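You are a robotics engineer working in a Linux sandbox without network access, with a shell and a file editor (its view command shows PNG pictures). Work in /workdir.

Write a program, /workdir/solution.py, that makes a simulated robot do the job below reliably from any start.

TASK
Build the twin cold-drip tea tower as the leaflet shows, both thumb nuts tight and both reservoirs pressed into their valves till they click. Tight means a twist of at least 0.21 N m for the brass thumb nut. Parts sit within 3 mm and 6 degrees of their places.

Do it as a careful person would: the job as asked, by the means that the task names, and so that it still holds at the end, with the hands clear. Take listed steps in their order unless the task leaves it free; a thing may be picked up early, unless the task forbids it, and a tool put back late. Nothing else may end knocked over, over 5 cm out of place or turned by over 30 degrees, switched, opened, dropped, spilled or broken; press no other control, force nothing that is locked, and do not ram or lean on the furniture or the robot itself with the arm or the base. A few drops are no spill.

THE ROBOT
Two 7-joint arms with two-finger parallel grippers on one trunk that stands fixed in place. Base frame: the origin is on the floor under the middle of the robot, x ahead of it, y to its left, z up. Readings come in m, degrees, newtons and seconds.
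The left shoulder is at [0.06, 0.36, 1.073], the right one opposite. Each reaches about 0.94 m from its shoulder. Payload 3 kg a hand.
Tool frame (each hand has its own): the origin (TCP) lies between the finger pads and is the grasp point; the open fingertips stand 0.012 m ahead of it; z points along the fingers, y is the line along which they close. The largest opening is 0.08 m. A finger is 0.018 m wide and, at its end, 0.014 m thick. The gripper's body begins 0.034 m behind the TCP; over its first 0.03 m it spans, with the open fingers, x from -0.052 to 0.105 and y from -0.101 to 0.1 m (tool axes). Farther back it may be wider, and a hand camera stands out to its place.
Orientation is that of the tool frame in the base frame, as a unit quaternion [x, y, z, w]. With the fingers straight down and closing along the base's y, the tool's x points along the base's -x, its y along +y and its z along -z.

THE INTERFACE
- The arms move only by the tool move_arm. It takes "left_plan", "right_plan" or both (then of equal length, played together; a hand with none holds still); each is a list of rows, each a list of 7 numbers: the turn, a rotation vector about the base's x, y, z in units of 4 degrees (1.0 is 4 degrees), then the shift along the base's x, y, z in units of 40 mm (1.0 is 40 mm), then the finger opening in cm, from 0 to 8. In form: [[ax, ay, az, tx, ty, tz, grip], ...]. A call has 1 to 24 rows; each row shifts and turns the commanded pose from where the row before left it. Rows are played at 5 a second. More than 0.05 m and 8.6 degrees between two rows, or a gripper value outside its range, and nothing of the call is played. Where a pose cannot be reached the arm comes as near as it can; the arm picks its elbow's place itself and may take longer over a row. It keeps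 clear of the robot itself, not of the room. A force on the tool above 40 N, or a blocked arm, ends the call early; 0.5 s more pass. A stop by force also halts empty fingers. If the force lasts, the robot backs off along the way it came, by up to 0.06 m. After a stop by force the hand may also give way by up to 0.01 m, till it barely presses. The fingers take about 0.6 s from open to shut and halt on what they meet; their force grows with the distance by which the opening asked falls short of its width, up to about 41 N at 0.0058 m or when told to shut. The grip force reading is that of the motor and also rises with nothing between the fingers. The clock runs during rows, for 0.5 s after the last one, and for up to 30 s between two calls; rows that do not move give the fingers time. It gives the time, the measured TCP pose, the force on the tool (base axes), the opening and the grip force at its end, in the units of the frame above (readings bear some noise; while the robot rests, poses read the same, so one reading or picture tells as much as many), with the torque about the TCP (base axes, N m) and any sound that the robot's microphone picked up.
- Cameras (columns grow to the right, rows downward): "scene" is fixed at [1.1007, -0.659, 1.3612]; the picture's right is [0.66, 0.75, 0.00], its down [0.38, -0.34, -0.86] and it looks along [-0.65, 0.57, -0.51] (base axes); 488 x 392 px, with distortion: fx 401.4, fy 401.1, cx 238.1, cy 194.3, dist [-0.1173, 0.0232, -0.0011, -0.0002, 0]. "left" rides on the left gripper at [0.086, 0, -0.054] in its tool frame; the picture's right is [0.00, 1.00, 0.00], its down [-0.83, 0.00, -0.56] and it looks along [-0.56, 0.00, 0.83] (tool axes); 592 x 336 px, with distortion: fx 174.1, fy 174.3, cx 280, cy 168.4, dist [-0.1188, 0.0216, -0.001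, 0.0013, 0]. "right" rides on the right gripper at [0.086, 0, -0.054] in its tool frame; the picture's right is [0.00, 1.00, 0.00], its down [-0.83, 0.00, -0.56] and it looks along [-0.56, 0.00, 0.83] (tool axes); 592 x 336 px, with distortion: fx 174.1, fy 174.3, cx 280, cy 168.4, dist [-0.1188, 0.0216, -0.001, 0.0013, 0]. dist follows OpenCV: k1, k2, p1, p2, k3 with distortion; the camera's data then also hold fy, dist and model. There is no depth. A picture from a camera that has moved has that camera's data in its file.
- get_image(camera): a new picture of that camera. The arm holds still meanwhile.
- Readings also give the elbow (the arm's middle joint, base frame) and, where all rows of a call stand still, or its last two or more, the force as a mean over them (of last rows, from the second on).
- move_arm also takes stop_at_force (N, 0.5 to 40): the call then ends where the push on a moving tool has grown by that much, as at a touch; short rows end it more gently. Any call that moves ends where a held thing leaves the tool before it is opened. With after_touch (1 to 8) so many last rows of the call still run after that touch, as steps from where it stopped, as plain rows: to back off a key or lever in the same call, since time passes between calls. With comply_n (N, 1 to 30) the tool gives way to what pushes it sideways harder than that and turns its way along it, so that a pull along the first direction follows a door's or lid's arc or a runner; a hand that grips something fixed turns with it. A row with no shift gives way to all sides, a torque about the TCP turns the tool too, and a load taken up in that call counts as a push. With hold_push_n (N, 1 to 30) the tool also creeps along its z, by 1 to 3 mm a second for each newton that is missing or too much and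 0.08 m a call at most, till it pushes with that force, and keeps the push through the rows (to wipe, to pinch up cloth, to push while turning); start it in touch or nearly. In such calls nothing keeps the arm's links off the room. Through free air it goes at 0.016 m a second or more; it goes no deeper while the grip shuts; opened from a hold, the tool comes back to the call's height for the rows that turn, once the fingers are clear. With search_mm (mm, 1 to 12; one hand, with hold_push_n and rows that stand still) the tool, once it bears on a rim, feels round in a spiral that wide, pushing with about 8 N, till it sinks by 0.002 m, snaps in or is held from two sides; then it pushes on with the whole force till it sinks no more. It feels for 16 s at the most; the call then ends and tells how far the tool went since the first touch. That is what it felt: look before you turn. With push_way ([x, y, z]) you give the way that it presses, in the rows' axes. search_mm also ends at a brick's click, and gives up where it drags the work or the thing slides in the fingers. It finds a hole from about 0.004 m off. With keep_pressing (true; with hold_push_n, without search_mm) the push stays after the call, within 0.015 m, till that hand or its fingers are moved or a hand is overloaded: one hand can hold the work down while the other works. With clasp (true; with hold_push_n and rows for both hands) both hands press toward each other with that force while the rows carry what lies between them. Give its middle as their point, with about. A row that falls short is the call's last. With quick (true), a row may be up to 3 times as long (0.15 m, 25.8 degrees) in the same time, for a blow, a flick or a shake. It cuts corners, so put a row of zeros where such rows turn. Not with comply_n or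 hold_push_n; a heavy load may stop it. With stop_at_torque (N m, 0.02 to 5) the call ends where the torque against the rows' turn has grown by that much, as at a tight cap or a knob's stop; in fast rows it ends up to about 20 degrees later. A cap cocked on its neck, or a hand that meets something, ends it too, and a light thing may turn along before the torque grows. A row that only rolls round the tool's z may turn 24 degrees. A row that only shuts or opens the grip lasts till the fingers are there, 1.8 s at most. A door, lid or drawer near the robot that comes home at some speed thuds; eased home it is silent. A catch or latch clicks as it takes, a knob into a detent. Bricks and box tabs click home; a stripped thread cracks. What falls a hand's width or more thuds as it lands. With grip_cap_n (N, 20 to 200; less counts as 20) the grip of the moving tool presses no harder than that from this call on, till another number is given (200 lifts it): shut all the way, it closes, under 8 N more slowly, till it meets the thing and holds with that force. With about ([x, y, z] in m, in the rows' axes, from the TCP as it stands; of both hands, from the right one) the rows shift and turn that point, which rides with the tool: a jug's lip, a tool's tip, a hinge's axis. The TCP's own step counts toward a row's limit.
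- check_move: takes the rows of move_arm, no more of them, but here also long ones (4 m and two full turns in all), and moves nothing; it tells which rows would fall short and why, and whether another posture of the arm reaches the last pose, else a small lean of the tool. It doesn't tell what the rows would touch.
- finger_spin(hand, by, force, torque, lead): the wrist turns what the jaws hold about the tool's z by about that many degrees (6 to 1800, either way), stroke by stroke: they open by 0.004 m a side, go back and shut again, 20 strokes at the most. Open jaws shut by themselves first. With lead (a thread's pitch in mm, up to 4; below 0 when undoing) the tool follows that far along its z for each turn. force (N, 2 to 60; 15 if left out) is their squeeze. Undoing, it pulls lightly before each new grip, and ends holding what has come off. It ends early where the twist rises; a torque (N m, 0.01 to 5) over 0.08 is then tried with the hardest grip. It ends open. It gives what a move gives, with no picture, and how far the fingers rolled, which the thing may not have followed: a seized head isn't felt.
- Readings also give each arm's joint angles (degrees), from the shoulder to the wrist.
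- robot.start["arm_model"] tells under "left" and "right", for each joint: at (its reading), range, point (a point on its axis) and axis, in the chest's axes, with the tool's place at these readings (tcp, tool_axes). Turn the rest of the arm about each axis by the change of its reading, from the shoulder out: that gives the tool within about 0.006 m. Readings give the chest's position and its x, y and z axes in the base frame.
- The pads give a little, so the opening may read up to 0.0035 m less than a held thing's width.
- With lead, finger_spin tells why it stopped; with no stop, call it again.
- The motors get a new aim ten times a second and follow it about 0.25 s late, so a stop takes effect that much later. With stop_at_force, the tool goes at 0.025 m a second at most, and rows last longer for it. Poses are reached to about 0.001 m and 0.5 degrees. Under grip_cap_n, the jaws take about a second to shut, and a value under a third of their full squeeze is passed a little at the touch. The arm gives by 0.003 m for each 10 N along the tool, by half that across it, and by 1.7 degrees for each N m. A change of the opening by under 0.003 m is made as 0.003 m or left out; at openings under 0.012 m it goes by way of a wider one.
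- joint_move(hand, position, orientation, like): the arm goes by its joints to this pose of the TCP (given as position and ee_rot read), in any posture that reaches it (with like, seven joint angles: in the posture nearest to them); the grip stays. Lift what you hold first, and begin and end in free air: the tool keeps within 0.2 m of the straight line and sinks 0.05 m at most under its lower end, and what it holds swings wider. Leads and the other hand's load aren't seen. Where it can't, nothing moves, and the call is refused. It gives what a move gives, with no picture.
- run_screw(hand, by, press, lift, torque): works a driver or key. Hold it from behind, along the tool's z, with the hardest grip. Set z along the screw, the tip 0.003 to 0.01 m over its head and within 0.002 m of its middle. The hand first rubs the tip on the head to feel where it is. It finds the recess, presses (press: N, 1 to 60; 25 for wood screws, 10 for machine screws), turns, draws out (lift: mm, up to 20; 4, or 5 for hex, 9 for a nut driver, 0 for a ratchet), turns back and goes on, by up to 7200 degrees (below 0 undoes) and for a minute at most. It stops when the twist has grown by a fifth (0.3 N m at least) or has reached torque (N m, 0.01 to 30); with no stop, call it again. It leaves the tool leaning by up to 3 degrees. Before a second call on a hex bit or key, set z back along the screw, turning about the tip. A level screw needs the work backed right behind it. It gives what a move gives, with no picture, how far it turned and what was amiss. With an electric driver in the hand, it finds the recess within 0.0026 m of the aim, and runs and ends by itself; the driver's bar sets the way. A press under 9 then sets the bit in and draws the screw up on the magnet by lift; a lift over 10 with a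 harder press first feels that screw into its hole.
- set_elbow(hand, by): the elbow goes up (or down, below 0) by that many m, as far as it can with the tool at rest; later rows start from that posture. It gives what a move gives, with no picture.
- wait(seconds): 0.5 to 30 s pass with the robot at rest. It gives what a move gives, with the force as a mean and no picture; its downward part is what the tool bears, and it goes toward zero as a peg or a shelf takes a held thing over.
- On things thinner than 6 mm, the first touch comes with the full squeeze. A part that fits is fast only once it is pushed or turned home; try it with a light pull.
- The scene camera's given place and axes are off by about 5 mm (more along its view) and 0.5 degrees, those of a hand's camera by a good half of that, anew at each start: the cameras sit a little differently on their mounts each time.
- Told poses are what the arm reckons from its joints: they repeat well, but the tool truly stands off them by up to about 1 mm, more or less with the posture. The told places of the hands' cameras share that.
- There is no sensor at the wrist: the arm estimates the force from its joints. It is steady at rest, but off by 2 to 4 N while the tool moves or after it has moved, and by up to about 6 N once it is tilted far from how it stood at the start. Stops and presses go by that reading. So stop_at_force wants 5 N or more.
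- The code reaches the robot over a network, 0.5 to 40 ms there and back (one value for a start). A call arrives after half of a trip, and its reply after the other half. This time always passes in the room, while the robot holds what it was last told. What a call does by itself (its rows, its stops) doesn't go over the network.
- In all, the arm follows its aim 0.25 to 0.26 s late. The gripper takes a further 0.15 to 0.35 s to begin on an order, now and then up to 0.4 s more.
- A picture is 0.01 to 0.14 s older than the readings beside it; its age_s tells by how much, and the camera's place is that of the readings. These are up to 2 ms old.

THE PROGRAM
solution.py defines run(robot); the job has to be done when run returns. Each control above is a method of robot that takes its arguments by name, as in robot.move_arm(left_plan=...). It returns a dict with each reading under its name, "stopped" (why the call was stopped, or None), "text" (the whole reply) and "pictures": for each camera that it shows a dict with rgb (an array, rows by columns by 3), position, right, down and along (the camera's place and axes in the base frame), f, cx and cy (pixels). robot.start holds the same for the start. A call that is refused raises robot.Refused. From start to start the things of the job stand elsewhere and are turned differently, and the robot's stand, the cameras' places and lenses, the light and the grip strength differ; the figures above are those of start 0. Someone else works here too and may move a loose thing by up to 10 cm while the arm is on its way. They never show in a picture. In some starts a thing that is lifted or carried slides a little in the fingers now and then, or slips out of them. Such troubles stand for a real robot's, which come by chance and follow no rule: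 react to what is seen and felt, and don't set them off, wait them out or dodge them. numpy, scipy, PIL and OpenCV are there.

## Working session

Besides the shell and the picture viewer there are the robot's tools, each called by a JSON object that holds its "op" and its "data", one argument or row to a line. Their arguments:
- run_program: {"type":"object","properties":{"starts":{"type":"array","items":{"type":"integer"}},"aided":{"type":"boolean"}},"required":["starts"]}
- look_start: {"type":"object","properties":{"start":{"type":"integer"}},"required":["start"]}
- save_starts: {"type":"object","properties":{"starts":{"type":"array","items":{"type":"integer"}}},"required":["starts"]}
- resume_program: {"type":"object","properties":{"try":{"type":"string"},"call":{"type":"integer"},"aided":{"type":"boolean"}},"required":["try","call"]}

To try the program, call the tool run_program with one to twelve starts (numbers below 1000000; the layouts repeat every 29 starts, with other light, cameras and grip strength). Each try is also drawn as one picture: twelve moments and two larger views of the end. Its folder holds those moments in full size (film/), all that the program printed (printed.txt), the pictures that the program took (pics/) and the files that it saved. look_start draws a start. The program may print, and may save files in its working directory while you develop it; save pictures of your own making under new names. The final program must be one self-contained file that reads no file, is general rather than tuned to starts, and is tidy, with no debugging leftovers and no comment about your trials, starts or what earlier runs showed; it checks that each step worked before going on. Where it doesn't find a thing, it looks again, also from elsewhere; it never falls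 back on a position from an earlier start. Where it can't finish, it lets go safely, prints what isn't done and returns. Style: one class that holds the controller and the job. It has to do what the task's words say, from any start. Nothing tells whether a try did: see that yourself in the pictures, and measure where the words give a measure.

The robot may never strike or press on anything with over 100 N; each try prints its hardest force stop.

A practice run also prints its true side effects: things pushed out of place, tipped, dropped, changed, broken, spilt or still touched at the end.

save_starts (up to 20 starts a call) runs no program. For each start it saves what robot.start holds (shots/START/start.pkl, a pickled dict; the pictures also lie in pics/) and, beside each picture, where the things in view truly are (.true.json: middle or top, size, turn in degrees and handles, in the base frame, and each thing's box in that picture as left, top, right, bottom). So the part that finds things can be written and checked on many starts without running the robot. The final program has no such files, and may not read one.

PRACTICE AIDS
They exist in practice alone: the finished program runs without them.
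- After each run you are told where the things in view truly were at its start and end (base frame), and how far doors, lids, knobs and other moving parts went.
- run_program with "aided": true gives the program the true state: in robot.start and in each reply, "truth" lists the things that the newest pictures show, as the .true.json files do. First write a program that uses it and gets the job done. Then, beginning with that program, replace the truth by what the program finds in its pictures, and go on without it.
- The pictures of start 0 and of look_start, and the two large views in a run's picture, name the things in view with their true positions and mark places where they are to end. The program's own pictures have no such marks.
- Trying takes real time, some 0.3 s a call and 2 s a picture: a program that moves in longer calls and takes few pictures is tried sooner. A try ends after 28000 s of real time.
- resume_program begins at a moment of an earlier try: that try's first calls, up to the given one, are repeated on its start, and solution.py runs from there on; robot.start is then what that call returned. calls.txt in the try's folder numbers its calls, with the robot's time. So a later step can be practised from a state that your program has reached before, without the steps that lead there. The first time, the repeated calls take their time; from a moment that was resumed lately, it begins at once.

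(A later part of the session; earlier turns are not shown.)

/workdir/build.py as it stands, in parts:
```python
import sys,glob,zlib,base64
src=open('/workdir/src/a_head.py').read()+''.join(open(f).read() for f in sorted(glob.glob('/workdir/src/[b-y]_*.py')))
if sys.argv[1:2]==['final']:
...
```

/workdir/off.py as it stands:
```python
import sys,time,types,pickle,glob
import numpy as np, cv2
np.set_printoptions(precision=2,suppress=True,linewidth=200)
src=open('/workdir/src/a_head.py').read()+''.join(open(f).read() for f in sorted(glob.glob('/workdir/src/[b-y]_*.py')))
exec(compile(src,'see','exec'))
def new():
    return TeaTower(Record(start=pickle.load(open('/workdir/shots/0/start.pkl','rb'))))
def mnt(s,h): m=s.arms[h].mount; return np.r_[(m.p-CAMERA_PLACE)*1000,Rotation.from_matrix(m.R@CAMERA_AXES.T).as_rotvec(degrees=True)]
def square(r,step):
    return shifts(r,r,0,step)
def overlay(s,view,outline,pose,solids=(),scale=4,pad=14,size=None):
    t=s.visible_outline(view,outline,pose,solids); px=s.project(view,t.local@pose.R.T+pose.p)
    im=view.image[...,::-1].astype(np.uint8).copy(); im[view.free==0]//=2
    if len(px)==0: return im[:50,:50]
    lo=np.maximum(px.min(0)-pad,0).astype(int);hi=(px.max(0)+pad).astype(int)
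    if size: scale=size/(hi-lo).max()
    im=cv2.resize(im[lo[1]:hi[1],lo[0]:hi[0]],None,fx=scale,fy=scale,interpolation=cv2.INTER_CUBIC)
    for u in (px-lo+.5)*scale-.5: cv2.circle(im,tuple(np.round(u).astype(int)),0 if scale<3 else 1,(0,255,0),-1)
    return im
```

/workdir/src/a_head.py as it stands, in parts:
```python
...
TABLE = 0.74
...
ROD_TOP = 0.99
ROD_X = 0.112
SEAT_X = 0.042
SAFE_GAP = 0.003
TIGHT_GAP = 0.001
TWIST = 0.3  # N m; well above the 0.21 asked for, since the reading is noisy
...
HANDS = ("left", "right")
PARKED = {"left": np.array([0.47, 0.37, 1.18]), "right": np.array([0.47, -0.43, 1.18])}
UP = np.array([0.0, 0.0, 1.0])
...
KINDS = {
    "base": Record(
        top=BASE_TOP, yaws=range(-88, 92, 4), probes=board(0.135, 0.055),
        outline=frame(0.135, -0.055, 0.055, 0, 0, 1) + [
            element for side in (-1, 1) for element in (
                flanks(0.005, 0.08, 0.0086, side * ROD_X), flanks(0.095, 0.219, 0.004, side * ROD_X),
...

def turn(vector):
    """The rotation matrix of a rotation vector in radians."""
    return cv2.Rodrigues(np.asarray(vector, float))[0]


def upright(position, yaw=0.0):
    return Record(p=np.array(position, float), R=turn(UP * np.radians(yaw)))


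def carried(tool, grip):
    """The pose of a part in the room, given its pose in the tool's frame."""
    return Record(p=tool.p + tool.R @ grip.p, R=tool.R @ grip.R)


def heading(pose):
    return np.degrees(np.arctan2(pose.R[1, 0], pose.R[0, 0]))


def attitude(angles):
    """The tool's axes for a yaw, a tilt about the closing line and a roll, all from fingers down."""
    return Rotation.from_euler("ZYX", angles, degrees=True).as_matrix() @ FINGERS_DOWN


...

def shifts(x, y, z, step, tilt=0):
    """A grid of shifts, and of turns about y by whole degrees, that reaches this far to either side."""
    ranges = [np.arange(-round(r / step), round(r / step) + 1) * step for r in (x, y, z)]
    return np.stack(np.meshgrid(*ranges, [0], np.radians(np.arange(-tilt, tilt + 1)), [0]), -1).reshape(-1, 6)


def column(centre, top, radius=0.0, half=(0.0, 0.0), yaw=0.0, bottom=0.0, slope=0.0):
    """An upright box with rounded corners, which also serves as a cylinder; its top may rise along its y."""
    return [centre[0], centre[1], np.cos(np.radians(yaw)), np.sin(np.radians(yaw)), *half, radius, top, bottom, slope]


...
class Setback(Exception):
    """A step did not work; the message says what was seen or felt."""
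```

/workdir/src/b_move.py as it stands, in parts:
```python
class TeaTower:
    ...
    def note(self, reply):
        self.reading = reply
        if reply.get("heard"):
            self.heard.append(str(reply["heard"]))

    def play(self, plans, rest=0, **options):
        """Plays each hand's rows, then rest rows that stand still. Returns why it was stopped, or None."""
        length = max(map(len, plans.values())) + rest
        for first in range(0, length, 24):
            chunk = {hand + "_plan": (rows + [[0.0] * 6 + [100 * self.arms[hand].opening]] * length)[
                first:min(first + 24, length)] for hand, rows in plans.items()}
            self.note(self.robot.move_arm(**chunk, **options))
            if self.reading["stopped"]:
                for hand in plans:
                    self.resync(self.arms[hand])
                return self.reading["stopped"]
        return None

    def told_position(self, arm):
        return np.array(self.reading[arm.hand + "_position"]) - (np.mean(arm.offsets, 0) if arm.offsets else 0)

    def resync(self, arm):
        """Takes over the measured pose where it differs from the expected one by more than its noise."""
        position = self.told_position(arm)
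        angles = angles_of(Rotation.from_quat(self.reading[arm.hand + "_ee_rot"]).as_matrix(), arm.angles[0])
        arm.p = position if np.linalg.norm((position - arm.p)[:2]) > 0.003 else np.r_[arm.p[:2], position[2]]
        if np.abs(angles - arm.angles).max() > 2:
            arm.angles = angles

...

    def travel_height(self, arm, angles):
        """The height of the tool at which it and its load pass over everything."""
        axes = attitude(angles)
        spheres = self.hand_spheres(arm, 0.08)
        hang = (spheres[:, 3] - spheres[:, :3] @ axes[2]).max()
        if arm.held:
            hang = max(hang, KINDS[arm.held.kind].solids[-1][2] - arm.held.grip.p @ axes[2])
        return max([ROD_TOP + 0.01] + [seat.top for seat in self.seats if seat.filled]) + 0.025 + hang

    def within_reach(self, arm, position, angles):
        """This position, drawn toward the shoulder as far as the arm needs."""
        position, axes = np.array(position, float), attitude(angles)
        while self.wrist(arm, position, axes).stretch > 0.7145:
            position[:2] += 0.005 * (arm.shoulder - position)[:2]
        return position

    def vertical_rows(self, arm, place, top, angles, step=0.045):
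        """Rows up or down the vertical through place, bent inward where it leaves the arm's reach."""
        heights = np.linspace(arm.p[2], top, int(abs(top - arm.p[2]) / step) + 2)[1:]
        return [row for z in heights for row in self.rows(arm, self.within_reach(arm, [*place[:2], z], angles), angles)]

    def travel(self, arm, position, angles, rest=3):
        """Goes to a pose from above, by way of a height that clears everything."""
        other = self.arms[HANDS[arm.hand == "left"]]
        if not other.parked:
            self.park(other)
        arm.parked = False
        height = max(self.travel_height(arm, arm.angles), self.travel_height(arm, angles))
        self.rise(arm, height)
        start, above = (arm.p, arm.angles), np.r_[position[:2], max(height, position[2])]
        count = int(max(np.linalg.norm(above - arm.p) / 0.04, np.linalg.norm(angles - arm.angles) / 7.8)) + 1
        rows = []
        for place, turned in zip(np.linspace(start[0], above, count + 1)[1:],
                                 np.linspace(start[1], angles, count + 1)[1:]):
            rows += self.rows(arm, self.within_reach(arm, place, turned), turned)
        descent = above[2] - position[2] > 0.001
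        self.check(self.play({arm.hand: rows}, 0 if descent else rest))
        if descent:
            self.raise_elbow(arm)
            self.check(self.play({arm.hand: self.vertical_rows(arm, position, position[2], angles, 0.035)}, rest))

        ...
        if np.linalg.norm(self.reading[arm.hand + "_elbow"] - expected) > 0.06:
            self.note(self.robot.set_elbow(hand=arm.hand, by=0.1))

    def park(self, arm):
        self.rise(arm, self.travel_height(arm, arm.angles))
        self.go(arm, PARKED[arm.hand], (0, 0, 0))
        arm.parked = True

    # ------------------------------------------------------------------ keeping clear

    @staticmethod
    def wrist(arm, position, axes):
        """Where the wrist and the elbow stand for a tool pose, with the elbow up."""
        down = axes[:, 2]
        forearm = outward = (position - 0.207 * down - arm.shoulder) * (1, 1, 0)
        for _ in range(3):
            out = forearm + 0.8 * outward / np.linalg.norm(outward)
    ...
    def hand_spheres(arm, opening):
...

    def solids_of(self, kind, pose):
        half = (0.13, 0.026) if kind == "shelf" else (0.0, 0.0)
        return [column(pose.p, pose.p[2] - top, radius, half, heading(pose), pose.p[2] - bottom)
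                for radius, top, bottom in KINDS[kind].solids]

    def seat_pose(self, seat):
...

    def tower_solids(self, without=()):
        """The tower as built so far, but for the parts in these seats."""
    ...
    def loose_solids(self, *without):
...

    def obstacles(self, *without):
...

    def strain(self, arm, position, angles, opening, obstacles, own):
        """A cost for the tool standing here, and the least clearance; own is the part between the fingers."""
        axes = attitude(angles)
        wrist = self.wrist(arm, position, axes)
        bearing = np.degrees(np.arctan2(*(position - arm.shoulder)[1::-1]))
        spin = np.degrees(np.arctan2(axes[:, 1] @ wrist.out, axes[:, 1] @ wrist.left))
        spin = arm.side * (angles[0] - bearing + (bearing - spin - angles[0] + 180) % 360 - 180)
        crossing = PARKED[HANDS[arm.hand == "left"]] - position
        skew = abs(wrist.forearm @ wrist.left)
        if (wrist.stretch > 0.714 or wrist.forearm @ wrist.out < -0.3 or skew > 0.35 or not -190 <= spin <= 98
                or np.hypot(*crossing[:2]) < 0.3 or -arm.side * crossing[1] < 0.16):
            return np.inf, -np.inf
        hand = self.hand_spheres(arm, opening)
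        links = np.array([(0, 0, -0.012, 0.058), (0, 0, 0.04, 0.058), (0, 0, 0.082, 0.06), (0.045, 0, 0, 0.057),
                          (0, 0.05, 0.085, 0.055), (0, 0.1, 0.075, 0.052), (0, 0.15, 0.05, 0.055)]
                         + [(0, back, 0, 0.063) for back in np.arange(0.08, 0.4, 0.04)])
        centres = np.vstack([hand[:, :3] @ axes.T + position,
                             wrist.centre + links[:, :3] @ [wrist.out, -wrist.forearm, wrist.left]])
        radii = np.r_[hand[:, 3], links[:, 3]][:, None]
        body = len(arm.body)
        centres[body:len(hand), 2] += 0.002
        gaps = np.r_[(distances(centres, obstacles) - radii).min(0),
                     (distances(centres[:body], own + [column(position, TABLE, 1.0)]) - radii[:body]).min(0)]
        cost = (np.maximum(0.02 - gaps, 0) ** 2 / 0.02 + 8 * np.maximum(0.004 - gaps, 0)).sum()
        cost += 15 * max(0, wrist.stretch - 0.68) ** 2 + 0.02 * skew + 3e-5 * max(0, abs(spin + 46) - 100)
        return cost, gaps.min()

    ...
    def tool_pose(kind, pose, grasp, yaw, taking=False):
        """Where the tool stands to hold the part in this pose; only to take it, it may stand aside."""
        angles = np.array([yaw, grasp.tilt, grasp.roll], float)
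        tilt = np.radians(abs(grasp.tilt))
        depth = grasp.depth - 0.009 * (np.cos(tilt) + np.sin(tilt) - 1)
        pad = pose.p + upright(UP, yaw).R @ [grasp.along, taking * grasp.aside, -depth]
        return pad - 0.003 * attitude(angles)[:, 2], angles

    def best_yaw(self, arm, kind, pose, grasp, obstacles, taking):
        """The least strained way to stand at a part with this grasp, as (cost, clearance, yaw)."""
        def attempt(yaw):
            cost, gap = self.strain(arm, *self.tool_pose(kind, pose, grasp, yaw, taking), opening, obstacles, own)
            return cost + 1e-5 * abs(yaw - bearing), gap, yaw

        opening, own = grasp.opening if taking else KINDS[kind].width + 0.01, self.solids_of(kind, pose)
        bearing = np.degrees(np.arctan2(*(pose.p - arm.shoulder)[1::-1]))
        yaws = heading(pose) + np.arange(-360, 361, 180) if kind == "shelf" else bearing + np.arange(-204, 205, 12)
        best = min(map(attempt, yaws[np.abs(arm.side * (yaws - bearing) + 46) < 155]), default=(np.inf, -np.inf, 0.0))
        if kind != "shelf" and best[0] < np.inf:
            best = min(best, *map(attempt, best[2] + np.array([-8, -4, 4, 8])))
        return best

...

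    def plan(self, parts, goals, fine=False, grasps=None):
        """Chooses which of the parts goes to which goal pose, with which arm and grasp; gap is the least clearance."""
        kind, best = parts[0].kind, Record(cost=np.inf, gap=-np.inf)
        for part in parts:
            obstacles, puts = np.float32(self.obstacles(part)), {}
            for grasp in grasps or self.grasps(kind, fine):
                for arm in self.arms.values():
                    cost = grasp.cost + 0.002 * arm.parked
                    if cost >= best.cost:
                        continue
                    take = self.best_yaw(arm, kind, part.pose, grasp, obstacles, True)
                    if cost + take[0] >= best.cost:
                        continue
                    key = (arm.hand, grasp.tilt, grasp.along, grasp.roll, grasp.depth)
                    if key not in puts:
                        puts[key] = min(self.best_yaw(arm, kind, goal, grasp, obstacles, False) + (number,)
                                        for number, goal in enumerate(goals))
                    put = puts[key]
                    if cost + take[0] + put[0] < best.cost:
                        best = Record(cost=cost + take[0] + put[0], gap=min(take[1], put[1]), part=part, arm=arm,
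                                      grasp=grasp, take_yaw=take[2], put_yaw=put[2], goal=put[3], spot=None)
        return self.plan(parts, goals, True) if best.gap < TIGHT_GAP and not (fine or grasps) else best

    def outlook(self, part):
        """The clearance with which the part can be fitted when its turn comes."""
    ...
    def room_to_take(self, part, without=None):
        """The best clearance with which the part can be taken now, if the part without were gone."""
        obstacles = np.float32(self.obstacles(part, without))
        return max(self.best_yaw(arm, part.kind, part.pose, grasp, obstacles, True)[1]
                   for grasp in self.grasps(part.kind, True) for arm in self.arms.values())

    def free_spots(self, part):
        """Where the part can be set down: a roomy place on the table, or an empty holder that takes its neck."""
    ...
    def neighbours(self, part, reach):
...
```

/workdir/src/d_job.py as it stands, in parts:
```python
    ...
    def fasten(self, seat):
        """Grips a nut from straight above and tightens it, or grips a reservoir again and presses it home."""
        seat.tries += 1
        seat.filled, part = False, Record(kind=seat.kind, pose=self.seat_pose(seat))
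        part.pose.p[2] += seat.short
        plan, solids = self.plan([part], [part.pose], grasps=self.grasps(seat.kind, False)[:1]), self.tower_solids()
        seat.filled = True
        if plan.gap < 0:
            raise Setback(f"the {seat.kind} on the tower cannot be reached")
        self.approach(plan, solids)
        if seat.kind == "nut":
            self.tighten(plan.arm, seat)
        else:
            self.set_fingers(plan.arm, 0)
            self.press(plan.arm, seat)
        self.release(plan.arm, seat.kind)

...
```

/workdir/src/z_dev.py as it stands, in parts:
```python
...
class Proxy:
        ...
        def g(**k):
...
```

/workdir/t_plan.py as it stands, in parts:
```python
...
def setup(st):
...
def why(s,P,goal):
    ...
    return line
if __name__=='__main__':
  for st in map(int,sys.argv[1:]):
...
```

View /workdir/v/a.png

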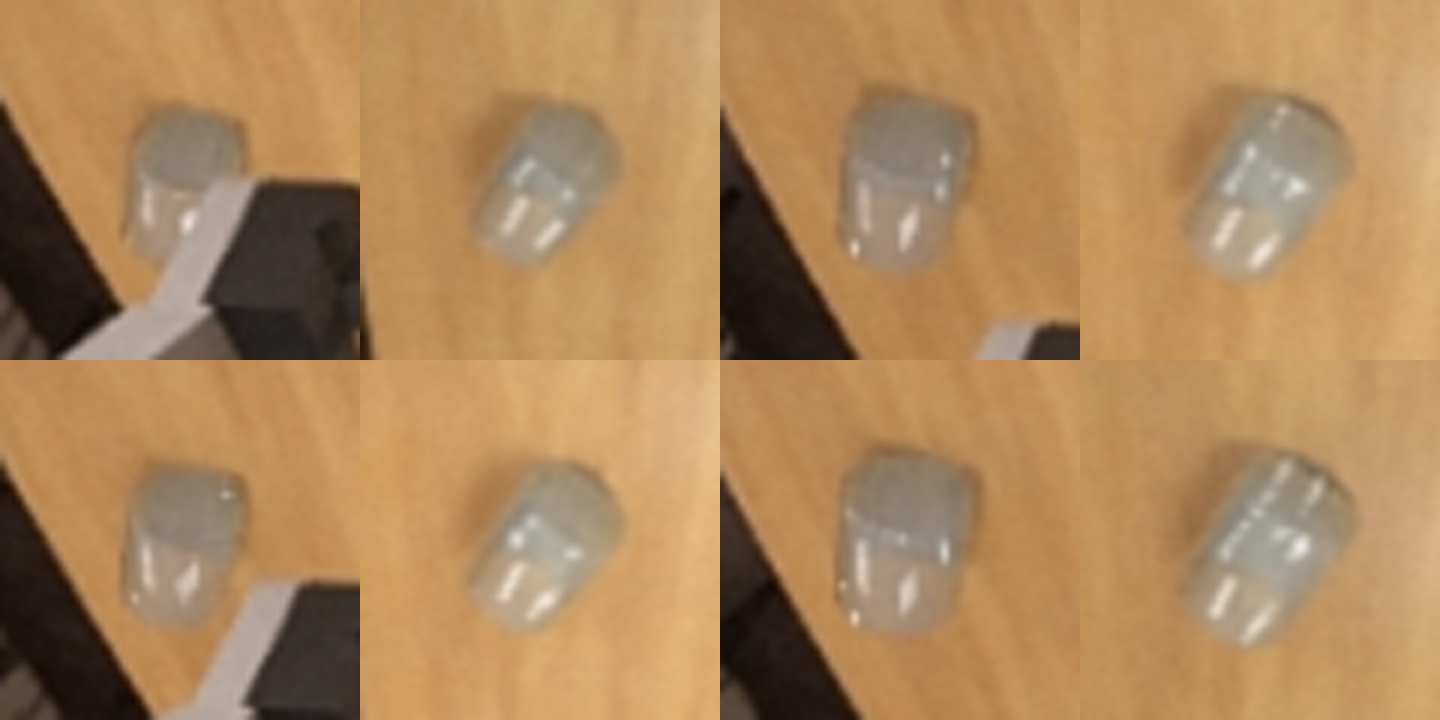

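```bash
cd /workdir; cp -r src src_v3; python - <<'E'
import re
def sub(f,a,b,n=1):
    s=open(f).read();assert s.count(a)>=1,(f,a[:60]);assert n!=1 or s.count(a)==1,(f,a[:60],s.count(a));open(f,'w').write(s.replace(a,b))
A='src/a_head.py';B='src/b_move.py'
sub(A,'ROD_X = 0.112\n','ROD_STEP = 0.974  # where the threaded studs widen into the rods\nROD_X = 0.112\n')
sub(A,'SAFE_GAP = 0.003\n','ELBOW_Y = 0.385  # the wall stands close beside the left shoulder\nSAFE_GAP = 0.003\n')
sub(A,'''def upright(position, yaw=0.0):
    return Record(p=np.array(position, float), R=turn(UP * np.radians(yaw)))
''','''def placed(position, yaw=0.0, lean=0.0):
    """A pose that is upright, or whose top leans toward the heading yaw."""
    return Record(p=np.array(position, float), R=turn(UP * np.radians(yaw)) @ turn([0, np.radians(lean), 0]))
''')
sub(A,'''    return np.degrees(np.arctan2(pose.R[1, 0], pose.R[0, 0]))
''','''    return np.degrees(np.arctan2(-pose.R[0, 1], pose.R[1, 1]))


def lean_toward(pose, yaw):
    return np.degrees(np.arctan2(pose.R[:2, 2] @ (np.cos(np.radians(yaw)), np.sin(np.radians(yaw))), pose.R[2, 2]))


def fallen(pose):
    return pose.R[2, 2] < 0.7


def settled(pose):
    """A fitted pose made exactly upright or, for a fallen part, rid of any turn about its own axis."""
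    if not fallen(pose):
        return placed(pose.p, heading(pose))
    yaw = np.degrees(np.arctan2(pose.R[1, 2], pose.R[0, 2]))
    return placed(pose.p, yaw, lean_toward(pose, yaw))
''')
sub(A,'''

def turn(vector):''','''
# How the parts that can fall over come to lie: the lean of their axis and the height of their origin.
FALLEN = {"beaker": (90, 0.028), "brew glass": (90, 0.027), "filter": (105, 0.0058), "spacer": (90, 0.0087),
          "valve": (78, 0.0197), "reservoir": (90, 0.028)}


def turn(vector):''')
import glob
for f in glob.glob('src/*.py')+['t_plan.py']:
    s=open(f).read();open(f,'w').write(re.sub(r'\bupright\(','placed(',s))
sub(B,'''            self.note(self.robot.move_arm(**chunk, **options))
            if self.reading["stopped"]:
                for hand in plans:
                    self.resync(self.arms[hand])
                return self.reading["stopped"]
        return None
''','''            starts = {hand: self.told_position(self.arms[hand]) for hand in plans}
            self.note(self.robot.move_arm(**chunk, **options))
            stopped = self.reading["stopped"]
            if stopped:
                for hand in plans:
                    self.resync(self.arms[hand])
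                    if "blocked" in stopped:
                        self.back_off(self.arms[hand], starts[hand])
                return stopped
        return None

    def back_off(self, arm, start):
        way = start - arm.p
        rows = self.rows(arm, arm.p + way * min(1.0, 0.06 / (np.linalg.norm(way) + 1e-6)), step=0.015)
        self.note(self.robot.move_arm(**{arm.hand + "_plan": rows}))
''')
s=open(B).read()
i=s.index('    def travel_height(');j=s.index('    # ------------------------------------------------------------------ keeping clear')
s=s[:i]+'''    def travel_height(self, arm, angles):
        """The height of the tool at which it and its load pass over everything."""
        tool = Record(p=np.zeros(3), R=attitude(angles))
        spheres = self.hand_spheres(arm, 0.08)
        hang = (spheres[:, 3] - spheres[:, :3] @ tool.R[2]).max()
        if arm.held:
            hang = max(hang, *(-solid[8] for solid in self.solids_of(arm.held.kind, carried(tool, arm.held.grip))))
        return max([ROD_TOP + 0.01] + [seat.top for seat in self.seats if seat.filled]) + 0.025 + hang

    def within_reach(self, arm, position, angles):
        """This position, drawn toward the shoulder as far as the arm needs, or ahead as far as the elbow does."""
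        position, axes = np.array(position, float), attitude(angles)
        while self.wrist(arm, position, axes).elbow[1] > ELBOW_Y and position[0] < 0.55:
            position[0] += 0.005
        while self.wrist(arm, position, axes).stretch > 0.7145:
            position[:2] += 0.005 * (arm.shoulder - position)[:2]
        return position

    def bent_rows(self, arm, start, end, angles, step=0.04):
        """Rows along the line from start to end, bent where it leaves the arm's reach."""
        count = int(max(np.linalg.norm(end - start) / step, np.linalg.norm(angles - arm.angles) / 7.8)) + 1
        stations = zip(np.linspace(start, end, count + 1)[1:], np.linspace(arm.angles, angles, count + 1)[1:])
        return [row for place, turned in stations for row in self.rows(arm, self.within_reach(arm, place, turned), turned)]

    def travel(self, arm, position, angles, rest=3):
        """Goes to a pose from above, by way of a height that clears everything."""
        other = self.arms[HANDS[arm.hand == "left"]]
        if not other.parked:
            self.park(other)
        arm.parked = False
        height = max(self.travel_height(arm, arm.angles), self.travel_height(arm, angles))
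        self.rise(arm, height)
        above = np.r_[position[:2], max(height, position[2])]
        descent = above[2] - position[2] > 0.001
        self.check(self.play({arm.hand: self.bent_rows(arm, arm.p, above, angles)}, 0 if descent else rest))
        if descent:
            self.untwist(arm)
            self.check(self.play({arm.hand: self.bent_rows(arm, above, position, angles, 0.035)}, rest))

    @staticmethod
    def check(stopped):
        if stopped:
            raise Setback(f"a move ended early ({stopped})")

    def rise(self, arm, height):
        if arm.p[2] < height - 0.003:
            self.check(self.play({arm.hand: self.bent_rows(arm, arm.p, np.r_[arm.p[:2], height], arm.angles)}))

    def untwist(self, arm):
        """Undoes the twist that the upper arm gathers from move to move and that would swing the elbow out."""
        joints, axes = list(self.reading[arm.hand + "_joint angles"]), attitude(arm.angles)
        if abs(joints[2]) > 18:
            reach = self.wrist(arm, arm.p, axes).centre - arm.shoulder
            joints[0], joints[2] = float(-arm.side * np.degrees(np.arctan2(reach[1], reach[0]))), 0.0
            self.note(self.robot.joint_move(hand=arm.hand, position=arm.p.tolist(), like=joints,
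                                            orientation=Rotation.from_matrix(axes).as_quat().tolist()))

    def park(self, arm):
        self.rise(arm, self.travel_height(arm, arm.angles))
        self.check(self.play({arm.hand: self.bent_rows(arm, arm.p, PARKED[arm.hand], np.zeros(3))}))
        self.untwist(arm)
        arm.parked = True

'''+s[j:]
open(B,'w').write(s)
sub(B,'''        half = (0.13, 0.026) if kind == "shelf" else (0.0, 0.0)
        return [column(pose.p, pose.p[2] - top, radius, half, heading(pose), pose.p[2] - bottom)
                for radius, top, bottom in KINDS[kind].solids]
''','''        solids, yaw, axis = [], heading(pose), pose.R[:, 2]
        for radius, top, bottom in KINDS[kind].solids:
            if fallen(pose):
                middle, half = pose.p - axis * (top + bottom) / 2, (bottom - top) / 2
                long, high = np.array([[half, radius], [radius, half]]) @ (np.hypot(*axis[:2]), abs(axis[2]))
                solids.append(column(middle, middle[2] + high, 0, (long, radius), yaw, middle[2] - high))
            else:
                half = (0.13, 0.026) if kind == "shelf" else (0.0, 0.0)
                solids.append(column(pose.p, pose.p[2] - top, radius, half, yaw, pose.p[2] - bottom))
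        return solids
''')
sub(B,'''                or np.hypot(*crossing[:2]) < 0.3 or -arm.side * crossing[1] < 0.16):
            return np.inf, -np.inf
''','''                or np.hypot(*crossing[:2]) < 0.3 or -arm.side * crossing[1] < 0.16
                or np.hypot(*(wrist.centre - arm.shoulder)[:2]) < 0.225
                or arm.side > 0 and self.wrist(arm, np.r_[position[:2], 1.12], axes).elbow[1] > ELBOW_Y):
            return np.inf, -np.inf
''')
sub(B,'[wrist.out, -wrist.forearm, wrist.left]])','[wrist.out, -wrist.forearm, -arm.side * wrist.left]])')
sub(B,'''        angles = np.array([yaw, grasp.tilt, grasp.roll], float)
        tilt = np.radians(abs(grasp.tilt))
        depth = grasp.depth - 0.009 * (np.cos(tilt) + np.sin(tilt) - 1)
        pad = pose.p + placed(UP, yaw).R @ [grasp.along, taking * grasp.aside, -depth]
''','''        lean = lean_toward(pose, yaw)
        angles = np.array([yaw, grasp.tilt + lean, grasp.roll])
        depth = grasp.depth - pad_reach(grasp.tilt) + pad_reach(0)
        pad = pose.p + placed(UP, yaw, lean).R @ [grasp.along, taking * grasp.aside, -depth]
''')
sub(A,'''def shifts(x, y''','''def pad_reach(tilt):
    """How far below its middle a finger's square pad reaches at this tilt."""
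    return 0.009 * (abs(np.cos(np.radians(tilt))) + abs(np.sin(np.radians(tilt))))


def shifts(x, y''')
s=open(B).read()
i=s.index('        yaws = heading(pose) + np.arange(-360');j=s.index('    def plan(self')
s=s[:i]+'''        is_round = kind != "shelf" and not fallen(pose)
        yaws = bearing + np.arange(-204, 205, 12) if is_round else heading(pose) + np.arange(-360, 361, 180)
        yaws = [yaw for yaw in yaws
                if abs(arm.side * (yaw - bearing) + 46) < 155 and abs(grasp.tilt + lean_toward(pose, yaw)) < 65]
        best = min(map(attempt, yaws), default=(np.inf, -np.inf, 0.0))
        if is_round and best[0] < np.inf:
            best = min(best, *map(attempt, best[2] + np.array([-8, -4, 4, 8])))
        return best

    @staticmethod
    def grasps(part, fine):
        """The ways to hold a part, the plainest first; fine adds steps between them and shallower grips."""
        model, shelf = KINDS[part.kind], part.kind == "shelf"
        if fallen(part.pose):
            lean, found = lean_toward(part.pose, heading(part.pose)), []
            for tilt in (*range(28, 64, 5), *range(70, 150, 10)):
                for depth in (0.005, 0.011) if tilt < 65 else (0.008, model.solids[0][2] / 2):
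                    lack = TABLE + 0.002 + pad_reach(lean - tilt) - part.pose.p[2] + depth * part.pose.R[2, 2]
                    found += [Record(tilt=side * tilt, along=side * max(lack, 0), aside=0.0, roll=0, depth=depth,
                                     opening=min(0.08, model.width + 0.02), cost=2e-4 * abs(tilt - lean) - depth / 2)
                              for side in (-1, 1)]
            return sorted(found, key=lambda grasp: grasp.cost)
        tilts = range(-30, 31, 5 if fine else 10) if shelf else range(-52, 53, 4) if fine else range(-40, 41, 8)
        alongs = np.arange(-0.045, 0.05, 0.01) if shelf else (-0.004, 0.0, 0.004) if fine else (0.0,)
        depths = (model.depth, 0.003) if fine and model.depth > 0.005 else (model.depth,)
        dodges = [(0.0, 0)] + [(side * aside, -side * roll) for side in (-1, 1) if shelf
                               for aside, roll in ((0, 4), (0.005, 4), (0.005, 8), (0.011, 8), (0.011, 12))]
        found = [Record(tilt=tilt, along=along, aside=aside, roll=roll, depth=depth,
                        opening=min(0.08, model.width + (0.012 + 2 * abs(aside) if shelf else 0.02)),
                        cost=5e-4 * abs(tilt) + 0.15 * abs(along) + 0.5 * abs(aside) + 1.5e-3 * abs(roll) - depth)
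                 for tilt in tilts for along in alongs for depth in depths for aside, roll in dodges]
        return sorted(found, key=lambda grasp: grasp.cost)

'''+s[j:]
s=s.replace('grasps or self.grasps(kind, fine)','grasps or self.grasps(part, fine)').replace('self.grasps(part.kind, True)','self.grasps(part, True)')
open(B,'w').write(s)
sub('src/d_job.py','self.grasps(seat.kind, False)[:1]','self.grasps(part, False)[:1]')
E
export OMP_NUM_THREADS=1; (python t_plan.py $(seq 0 2 28) > /tmp/p0.txt 2>&1 &); python t_plan.py $(seq 1 2 27) > /tmp/p1.txt 2>&1; sleep 20; cat /tmp/p0.txt /tmp/p1.txt | sort -n
```

```text
0  shel:l,t10,a5,s-5,r4,g2 filt:l,t-40,g6 shel:l,t0,a-5,s0,r0,g5 nut:r,t-8,g7 nut:r,t-16,g7 T19
1  shel:l,t0,a35,s0,r0,g5 shel:l,t-20,a-45,s-5,r4,g3 nut:r,t-24,g7 nut:r,t-24,g5 T19
2  shel:l,t10,a15,s0,r4,g3 shel:l,t0,a-5,s0,r0,g5 nut:r,t-16,g7 nut:r,t-24,g7 lid:l,t40,g11 T20
3  beak:l,t-40,g6 shel:l,t0,a25,s0,r0,g5 [@3 rese:r,t24,g15 [ 805. -125.]->[700.  41.]] [@3 nut:r,t-32,g3 [ 885. -149.]->[ 400. -180.]] spac:l,t-40,g10 <T [672. 272.] yaw2 pt[ -4. -51.   5.] ob43[675. 186.   0. 752.]> shel:l,t20,a-5,s-11,r8,g-1 nut:r,t-16,g7 T55
4  shel:l,t0,a35,s0,r0,g5 shel:l,t-20,a-45,s5,r-4,g3 nut:r,t16,g7 nut:r,t-24,g7 T18
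5  shel:l,t0,a25,s0,r0,g5 shel:l,t0,a-5,s0,r0,g5 nut:r,t16,g7 nut:r,t24,g7 T18
6  shel:l,t10,a25,s0,r0,g3 shel:l,t0,a-5,s0,r0,g5 nut:r,t-16,g7 nut:r,t-24,g7 T18
7  shel:l,t0,a15,s-11,r12,g13 shel:l,t10,a5,s-5,r4,g3 nut:r,t-8,g7 nut:r,t-8,g7 T20
8  shel:l,t0,a25,s0,r0,g5 shel:l,t0,a-15,s0,r0,g5 nut:r,t16,g7 lid:l,t40,g11 T17
9  shel:l,t0,a25,s0,r0,g5 shel:l,t0,a-5,s0,r0,g5 nut:r,t-24,g7 T22
10  [@1 filt:r,t44,g3 [901. -43.]->[ 400. -100.]] shel:l,t0,a25,s0,r0,g5 <T [649. 365.] yaw-2 pt[-10.  92. -44.] ob0[589. 414.   0. 740.]> shel:l,t10,a45,s-5,r4,g1 nut:r,t-16,g7 nut:r,t-24,g7 T43
11  shel:l,t10,a25,s0,r4,g2 shel:l,t0,a-5,s0,r0,g5 nut:l,t24,g7 nut:r,t-16,g7 T22
12  shel:l,t0,a35,s0,r0,g5 shel:l,t0,a-45,s0,r0,g5 FAIL <T [829. -67.] yaw89 pt[ 14.  82. -78.] ob29[ 742. -149.   28.  824.]> nut:r,t-36,g-17 T103
13  shel:l,t0,a25,s0,r0,g5 shel:l,t0,a-5,s0,r0,g5 nut:r,t-16,g7 nut:r,t-24,g7 T22
14  [@0 nut:r,t-16,g5 [ 596. -170.]->[ 780. -100.]] shel:l,t0,a25,s0,r0,g5 shel:l,t0,a5,s0,r0,g5 nut:r,t-24,g7 nut:r,t-24,g7 T40
15  shel:l,t0,a25,s0,r0,g5 shel:l,t-10,a-45,s-5,r8,g24 nut:r,t-8,g7 T18
16  FAIL <T [904. -90.] yaw58 pt[ 12.  51. -44.] ob32[ 813. -120.   28.  824.]> beak:r,t-48 shallow,g-5 shel:l,t0,a45,s0,r0,g5 spac:l,t-40,g10 spac:l,t-40,g10 shel:l,t0,a-35,s0,r0,g4 nut:r,t-16,g7 T32
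17  shel:l,t0,a35,s0,r0,g5 shel:l,t0,a-5,s0,r0,g5 nut:r,t-16,g7 T22
18  <T [652. 219.] yaw-181 pt[-12.  92. -66.] ob10[573. 106.  27. 832.]> shel:l,t0,a35,s0,r0,g2 spac:r,t-40,g10 <T [653. 305.] yaw-1 pt[-10.  92. -44.] ob0[549. 355.   0. 740.]> shel:l,t10,a45,s-5,r4,g2 nut:r,t-8,g7 nut:r,t-8,g7 T22
19  shel:l,t0,a25,s0,r0,g5 shel:l,t0,a-5,s0,r0,g5 nut:r,t24,g7 T22
21  <T [599. 258.] yaw-3 pt[-10.  92. -44.] ob0[532. 316.   0. 740.]> shel:l,t10,a25,s0,r0,g2 shel:l,t0,a-5,s0,r0,g5 nut:l,t16,g7 nut:r,t-24,g7 lid:l,t40,g11 T22
23  shel:l,t0,a25,s0,r0,g5 shel:l,t0,a-5,s0,r0,g5 nut:r,t-8,g7 nut:r,t-24,g7 T22
25  shel:l,t0,a35,s0,r0,g5 shel:l,t10,a45,s0,r0,g3 nut:r,t-8,g7 nut:r,t-24,g7 T22
27  <T [838. -57.] yaw77 pt[-6. 49.  5.] ob20[779. -32.   9. 832.]> beak:r,t-24,g1 shel:l,t0,a45,s0,r0,g5 shel:l,t20,a5,s5,r-4,g3 nut:r,t-24,g7 T22
```

```bash
cd /workdir; export OMP_NUM_THREADS=1; sleep 30; cat /tmp/p0.txt | sort -n | tail -5; cat > t_map.py <<'E'
from t_plan import *
def draw(s,title='',extra=()):
    im=np.full((560,640,3),255,np.uint8);f=lambda x,y:(int((x-0.2)*800),int((0.4-y)*800))
    for cols,col in ((s.holders,(150,150,150)),(s.tower_solids(),(0,120,200)),(s.loose_solids(),(0,0,0)),(extra,(0,0,255))):
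        for x,y,c,sn,hx,hy,r,top,*_ in cols:
            if hx: cv2.polylines(im,[np.array([f(x+c*a*hx-sn*b*hy,y+sn*a*hx+c*b*hy) for a,b in((1,1),(1,-1),(-1,-1),(-1,1))])],True,col)
            else: cv2.circle(im,f(x,y),int(r*800),col)
    for p in s.loose: cv2.putText(im,p.kind[:4],f(*p.pose.p[:2]),0,0.45,(200,0,0))
    cv2.line(im,f(0.2,s.leaflet.p[1]),f(1,s.leaflet.p[1]),(0,200,0));cv2.putText(im,title,(5,20),0,0.7,(0,0,0))
    return im
if __name__=='__main__':
    I=[draw(setup(int(a)),a) for a in sys.argv[1:]]
    cv2.imwrite('v/a.png',np.vstack([np.hstack(I[:2]),np.hstack(I[2:4])]))
E
python t_map.py 12 16 27 3
```

```text
14  [@0 nut:r,t-16,g5 [ 596. -170.]->[ 780. -100.]] shel:l,t0,a25,s0,r0,g5 shel:l,t0,a5,s0,r0,g5 nut:r,t-24,g7 nut:r,t-24,g7 T40
16  FAIL <T [904. -90.] yaw58 pt[ 12.  51. -44.] ob32[ 813. -120.   28.  824.]> beak:r,t-48 shallow,g-5 shel:l,t0,a45,s0,r0,g5 spac:l,t-40,g10 spac:l,t-40,g10 shel:l,t0,a-35,s0,r0,g4 nut:r,t-16,g7 T32
18  <T [652. 219.] yaw-181 pt[-12.  92. -66.] ob10[573. 106.  27. 832.]> shel:l,t0,a35,s0,r0,g2 spac:r,t-40,g10 <T [653. 305.] yaw-1 pt[-10.  92. -44.] ob0[549. 355.   0. 740.]> shel:l,t10,a45,s-5,r4,g2 nut:r,t-8,g7 nut:r,t-8,g7 T22
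20  shel:l,t0,a35,s0,r0,g5 shel:l,t-20,a-45,s5,r-4,g3 nut:r,t-8,g7 lid:l,t40,g11 T23
22  shel:l,t0,a25,s0,r0,g5 filt:r,t-40,g6 shel:l,t0,a-5,s0,r0,g5 nut:r,t-8,g7 lid:l,t40,g11 T21
```

View /workdir/v/a.png

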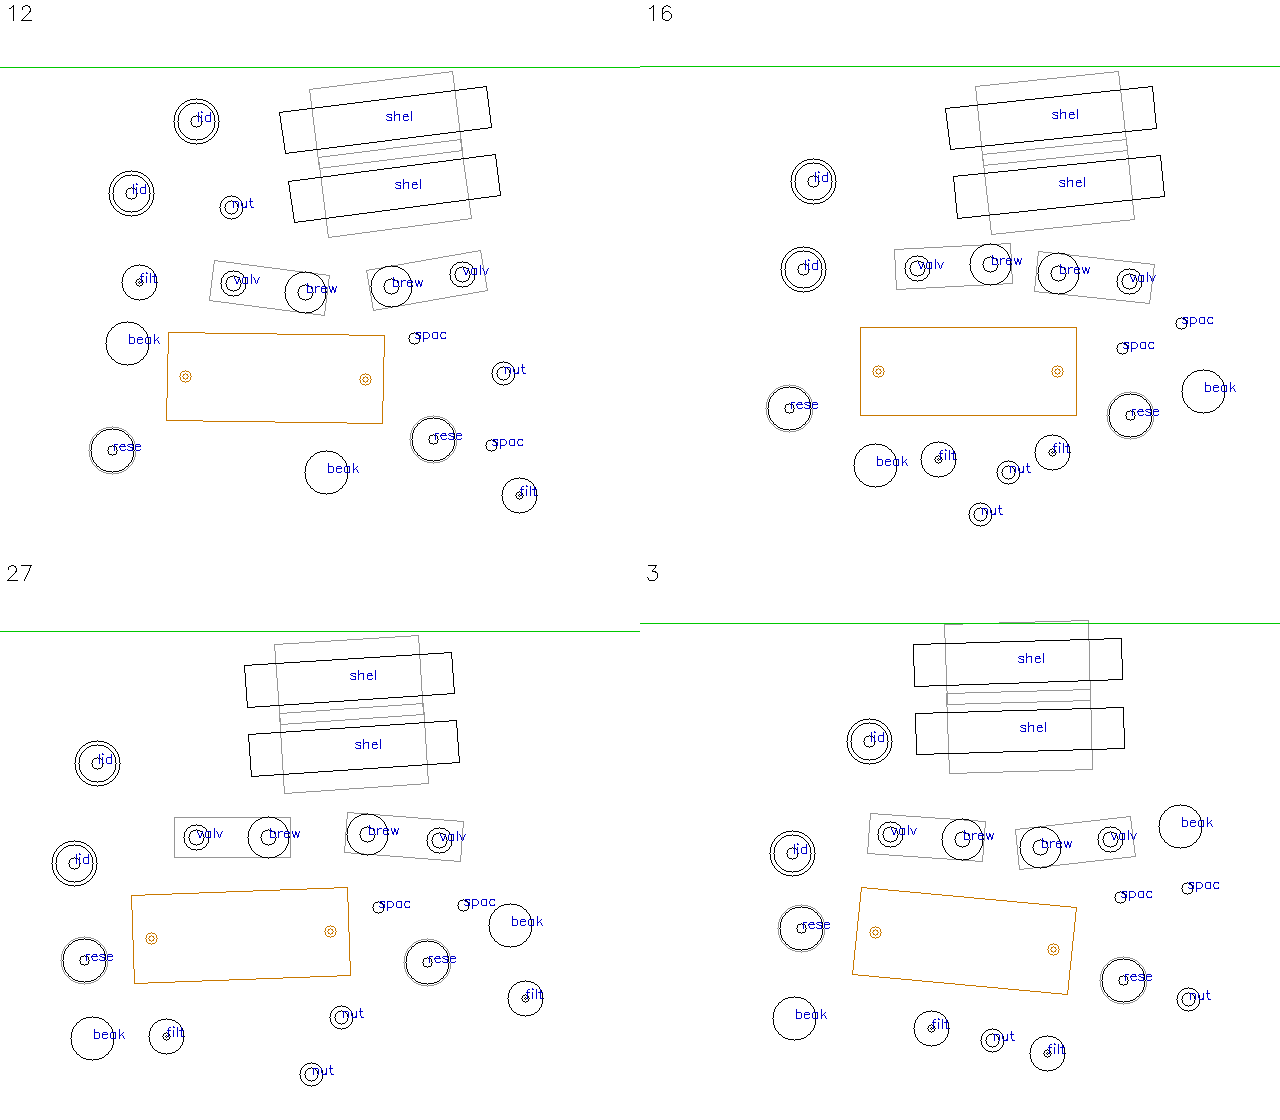

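```bash
cd /workdir; export OMP_NUM_THREADS=1; cat > t_12.py <<'E'
from t_plan import *
s=setup(12)
for x in s.seats:
    if x.step<6: x.filled=True
s.loose=[p for p in s.loose if p.kind in('nut','valve','reservoir','lid')]
nut=max([p for p in s.loose if p.kind=='nut'],key=lambda p:p.pose.p[0]);res=max([p for p in s.loose if p.kind=='reservoir'],key=lambda p:p.pose.p[0])
print('room',s.room_to_take(nut),s.room_to_take(nut,res))
home=res.pose
for spot in s.free_spots(res):
    P=s.plan([res],[spot]);res.pose=spot
    print(spot.p,'gap %.1f'%(P.gap*1e3),'room %.1f'%(1e3*s.room_to_take(nut)),[(o.kind,round(1e3*s.outlook(o),1)) for o in s.neighbours(res,0.13)]);res.pose=home
s.loose=[p for p in s.loose if p is not res]
P=s.plan([nut],[s.seat_pose(x) for x in s.seats if x.step==6]);print(P.gap,P.grasp,why(s,P,s.seat_pose([x for x in s.seats if x.step==6][P.goal])))
E
python t_12.py; cat /tmp/p0.txt | sort -n | tail -3
```

```text
room -0.012552032470703125 -0.004933029711246491
[0.58 0.03 0.84] gap 16.3 room -4.9 [('valve', np.float64(4.5)), ('reservoir', np.float64(21.1))]
[0.69 0.04 0.84] gap 19.1 room -4.9 [('valve', np.float64(4.5)), ('reservoir', np.float64(19.4))]
-0.012132020950317384 namespace(tilt=-40, along=-0.004, aside=0.0, roll=0, depth=0.004, opening=0.049, cost=0.0166)  <T [829. -67.] yaw89 pt[ -96.  127. -234.] ob22[544. -72.   0. 974.]>
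22  shel:l,t0,a25,s0,r0,g5 filt:r,t-40,g6 shel:l,t0,a-5,s0,r0,g5 nut:r,t-8,g7 lid:l,t40,g11 T21
24  shel:l,t0,a25,s0,r0,g5 shel:l,t0,a-45,s0,r0,g5 nut:r,t24,g7 T24
26  shel:l,t0,a45,s0,r0,g3 shel:l,t20,a25,s-5,r4,g3 nut:r,t-8,g7 nut:r,t-16,g7 T24
```

```bash
cd /workdir; export OMP_NUM_THREADS=1; cat > t_12.py <<'E'
from t_plan import *
s=setup(12);all_=s.loose
nut=max([p for p in s.loose if p.kind=='nut'],key=lambda p:p.pose.p[0]);res=max([p for p in s.loose if p.kind=='reservoir'],key=lambda p:p.pose.p[0])
for step in (0,3,4,5,6):
    for x in s.seats: x.filled=x.step<step
    s.loose=[p for p in all_ if any(x.kind==p.kind and not x.filled for x in s.seats)]
    print(step,'room %.1f'%(1e3*s.room_to_take(nut)),[(o.kind,round(1e3*s.room_to_take(nut,o),1)) for o in s.neighbours(nut,0.17) if o is not nut])
    ob=np.float32(s.obstacles(nut,res))
    R=sorted([(s.best_yaw(a,'nut',nut.pose,g,ob,True),a.hand,g.tilt,g.along) for g in s.grasps(nut,True) for a in s.arms.values()],key=lambda r:-r[0][1])
    print('   ',[(round(r[0][1]*1e3,1),round(r[0][2]),*r[1:]) for r in R[:5]])
    b=R[0];g=[g for g in s.grasps(nut,True) if g.tilt==b[2] and g.along==b[3]][0]
    keep=s.loose;s.loose=[p for p in keep if p is not res]
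    print(why(s,Record(part=nut,grasp=g,take_yaw=b[0][2],put_yaw=b[0][2],arm=s.arms[b[1]]),placed([.5,-.2,1.1])));s.loose=keep
E
python t_12.py
```

```text
0 room -9.5 [('filter', np.float64(-9.5)), ('spacer', np.float64(-9.5)), ('spacer', np.float64(-7.4)), ('valve', np.float64(-9.5)), ('reservoir', np.float64(-9.4))]
    [(np.float64(-9.4), 85, 'right', -36, -0.004), (np.float64(-9.5), 85, 'right', -32, -0.004), (np.float64(-9.7), 85, 'right', -32, 0.0), (np.float64(-9.7), 85, 'right', -36, 0.0), (np.float64(-10.0), 85, 'right', -32, 0.004)]
 <T [829. -67.] yaw85 pt[  22.   10. -100.] ob22[ 814. -157.    9.  832.]>
3 room -9.5 [('filter', np.float64(-9.5)), ('spacer', np.float64(-9.5)), ('spacer', np.float64(-7.4)), ('valve', np.float64(-9.5)), ('reservoir', np.float64(-9.4))]
    [(np.float64(-9.4), 85, 'right', -36, -0.004), (np.float64(-9.5), 85, 'right', -32, -0.004), (np.float64(-9.7), 85, 'right', -32, 0.0), (np.float64(-9.7), 85, 'right', -36, 0.0), (np.float64(-10.0), 85, 'right', -32, 0.004)]
 <T [829. -67.] yaw85 pt[  22.   10. -100.] ob23[ 814. -157.    9.  832.]>
4 room -9.5 [('spacer', np.float64(-9.5)), ('spacer', np.float64(-7.4)), ('valve', np.float64(-9.5)), ('reservoir', np.float64(-9.4))]
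    [(np.float64(-9.4), 85, 'right', -36, -0.004), (np.float64(-9.5), 85, 'right', -32, -0.004), (np.float64(-9.7), 85, 'right', -32, 0.0), (np.float64(-9.7), 85, 'right', -36, 0.0), (np.float64(-10.0), 85, 'right', -32, 0.004)]
 <T [829. -67.] yaw85 pt[  22.   10. -100.] ob23[ 814. -157.    9.  832.]>
5 room -7.4 [('valve', np.float64(-7.4)), ('reservoir', np.float64(-1.5))]
    [(np.float64(-1.5), 85, 'right', -32, -0.004), (np.float64(-4.3), 85, 'right', -36, 0.0), (np.float64(-4.3), 85, 'right', -36, -0.004), (np.float64(-4.3), 85, 'right', -36, 0.004), (np.float64(-4.5), 85, 'right', -32, 0.0)]
 <T [829. -67.] yaw85 pt[ -77.  136. -238.] ob5[656. -74.   4. 990.]>
6 room -12.6 [('valve', np.float64(-12.6)), ('reservoir', np.float64(-4.9))]
    [(np.float64(-4.9), 89, 'right', -36, -0.004), (np.float64(-12.1), 85, 'right', -40, 0.0), (np.float64(-12.1), 89, 'right', -40, -0.004), (np.float64(-12.1), 85, 'right', -40, 0.004), (np.float64(-12.5), 85, 'right', -36, 0.0)]
 <T [829. -67.] yaw89 pt[ -89.  131. -234.] ob22[544. -72.   0. 974.]>
```

```bash
cd /workdir; export OMP_NUM_THREADS=1; sed -i 's/not -190 <= spin <= 98/not -200 <= spin <= 110/; s/3e-5 \* max(0, abs(spin + 46) - 100)/3e-5 * max(0, abs(spin + 46) - 100) + 1e-3 * max(0, abs(spin + 46) - 142)/; s/abs(arm.side \* (yaw - bearing) + 46) < 155/abs(arm.side * (yaw - bearing) + 46) < 175/; s/bearing + np.arange(-204, 205, 12)/bearing + np.arange(-216, 217, 12)/' src/b_move.py; python t_12.py
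```

```text
0 room -7.4 [('filter', np.float64(-7.4)), ('spacer', np.float64(-7.4)), ('spacer', np.float64(-7.4)), ('valve', np.float64(-7.4)), ('reservoir', np.float64(-5.1))]
    [(np.float64(-5.1), -95, 'right', 32, 0.0), (np.float64(-7.4), -95, 'right', 32, -0.004), (np.float64(-9.1), -95, 'right', 32, 0.004), (np.float64(-9.4), 85, 'right', -36, -0.004), (np.float64(-9.5), 85, 'right', -32, -0.004)]
 <T [829. -67.] yaw-95 pt[  76. -137. -237.] ob5[656. -74.   4. 990.]>
3 room -7.4 [('filter', np.float64(-7.4)), ('spacer', np.float64(-7.4)), ('spacer', np.float64(-7.4)), ('valve', np.float64(-7.4)), ('reservoir', np.float64(-5.1))]
    [(np.float64(-5.1), -95, 'right', 32, 0.0), (np.float64(-7.4), -95, 'right', 32, -0.004), (np.float64(-9.1), -95, 'right', 32, 0.004), (np.float64(-9.4), 85, 'right', -36, -0.004), (np.float64(-9.5), 85, 'right', -32, -0.004)]
 <T [829. -67.] yaw-95 pt[  76. -137. -237.] ob5[656. -74.   4. 990.]>
4 room -7.4 [('spacer', np.float64(-7.4)), ('spacer', np.float64(-7.4)), ('valve', np.float64(-7.4)), ('reservoir', np.float64(-5.1))]
    [(np.float64(-5.1), -95, 'right', 32, 0.0), (np.float64(-7.4), -95, 'right', 32, -0.004), (np.float64(-9.1), -95, 'right', 32, 0.004), (np.float64(-9.4), 85, 'right', -36, -0.004), (np.float64(-9.5), 85, 'right', -32, -0.004)]
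 <T [829. -67.] yaw-95 pt[  76. -137. -237.] ob5[656. -74.   4. 990.]>
5 room -7.4 [('valve', np.float64(-7.4)), ('reservoir', np.float64(16.8))]
    [(np.float64(16.8), -95, 'right', 40, 0.0), (np.float64(14.2), -95, 'right', 40, -0.004), (np.float64(13.5), -99, 'right', 40, 0.004), (np.float64(12.2), -103, 'right', 44, 0.0), (np.float64(12.2), -99, 'right', 44, -0.004)]
 <T [829. -67.] yaw-95 pt[  92. -128. -237.] ob5[656. -74.   4. 990.]>
6 room -12.6 [('valve', np.float64(-12.6)), ('reservoir', np.float64(9.5))]
    [(np.float64(9.5), -95, 'right', 44, 0.004), (np.float64(7.5), -99, 'right', 48, 0.0), (np.float64(7.5), -95, 'right', 48, -0.004), (np.float64(7.5), -99, 'right', 48, 0.004), (np.float64(6.2), -95, 'right', 44, 0.0)]
 <T [829. -67.] yaw-95 pt[ 100. -123. -237.] ob22[544. -72.   0. 974.]>
```

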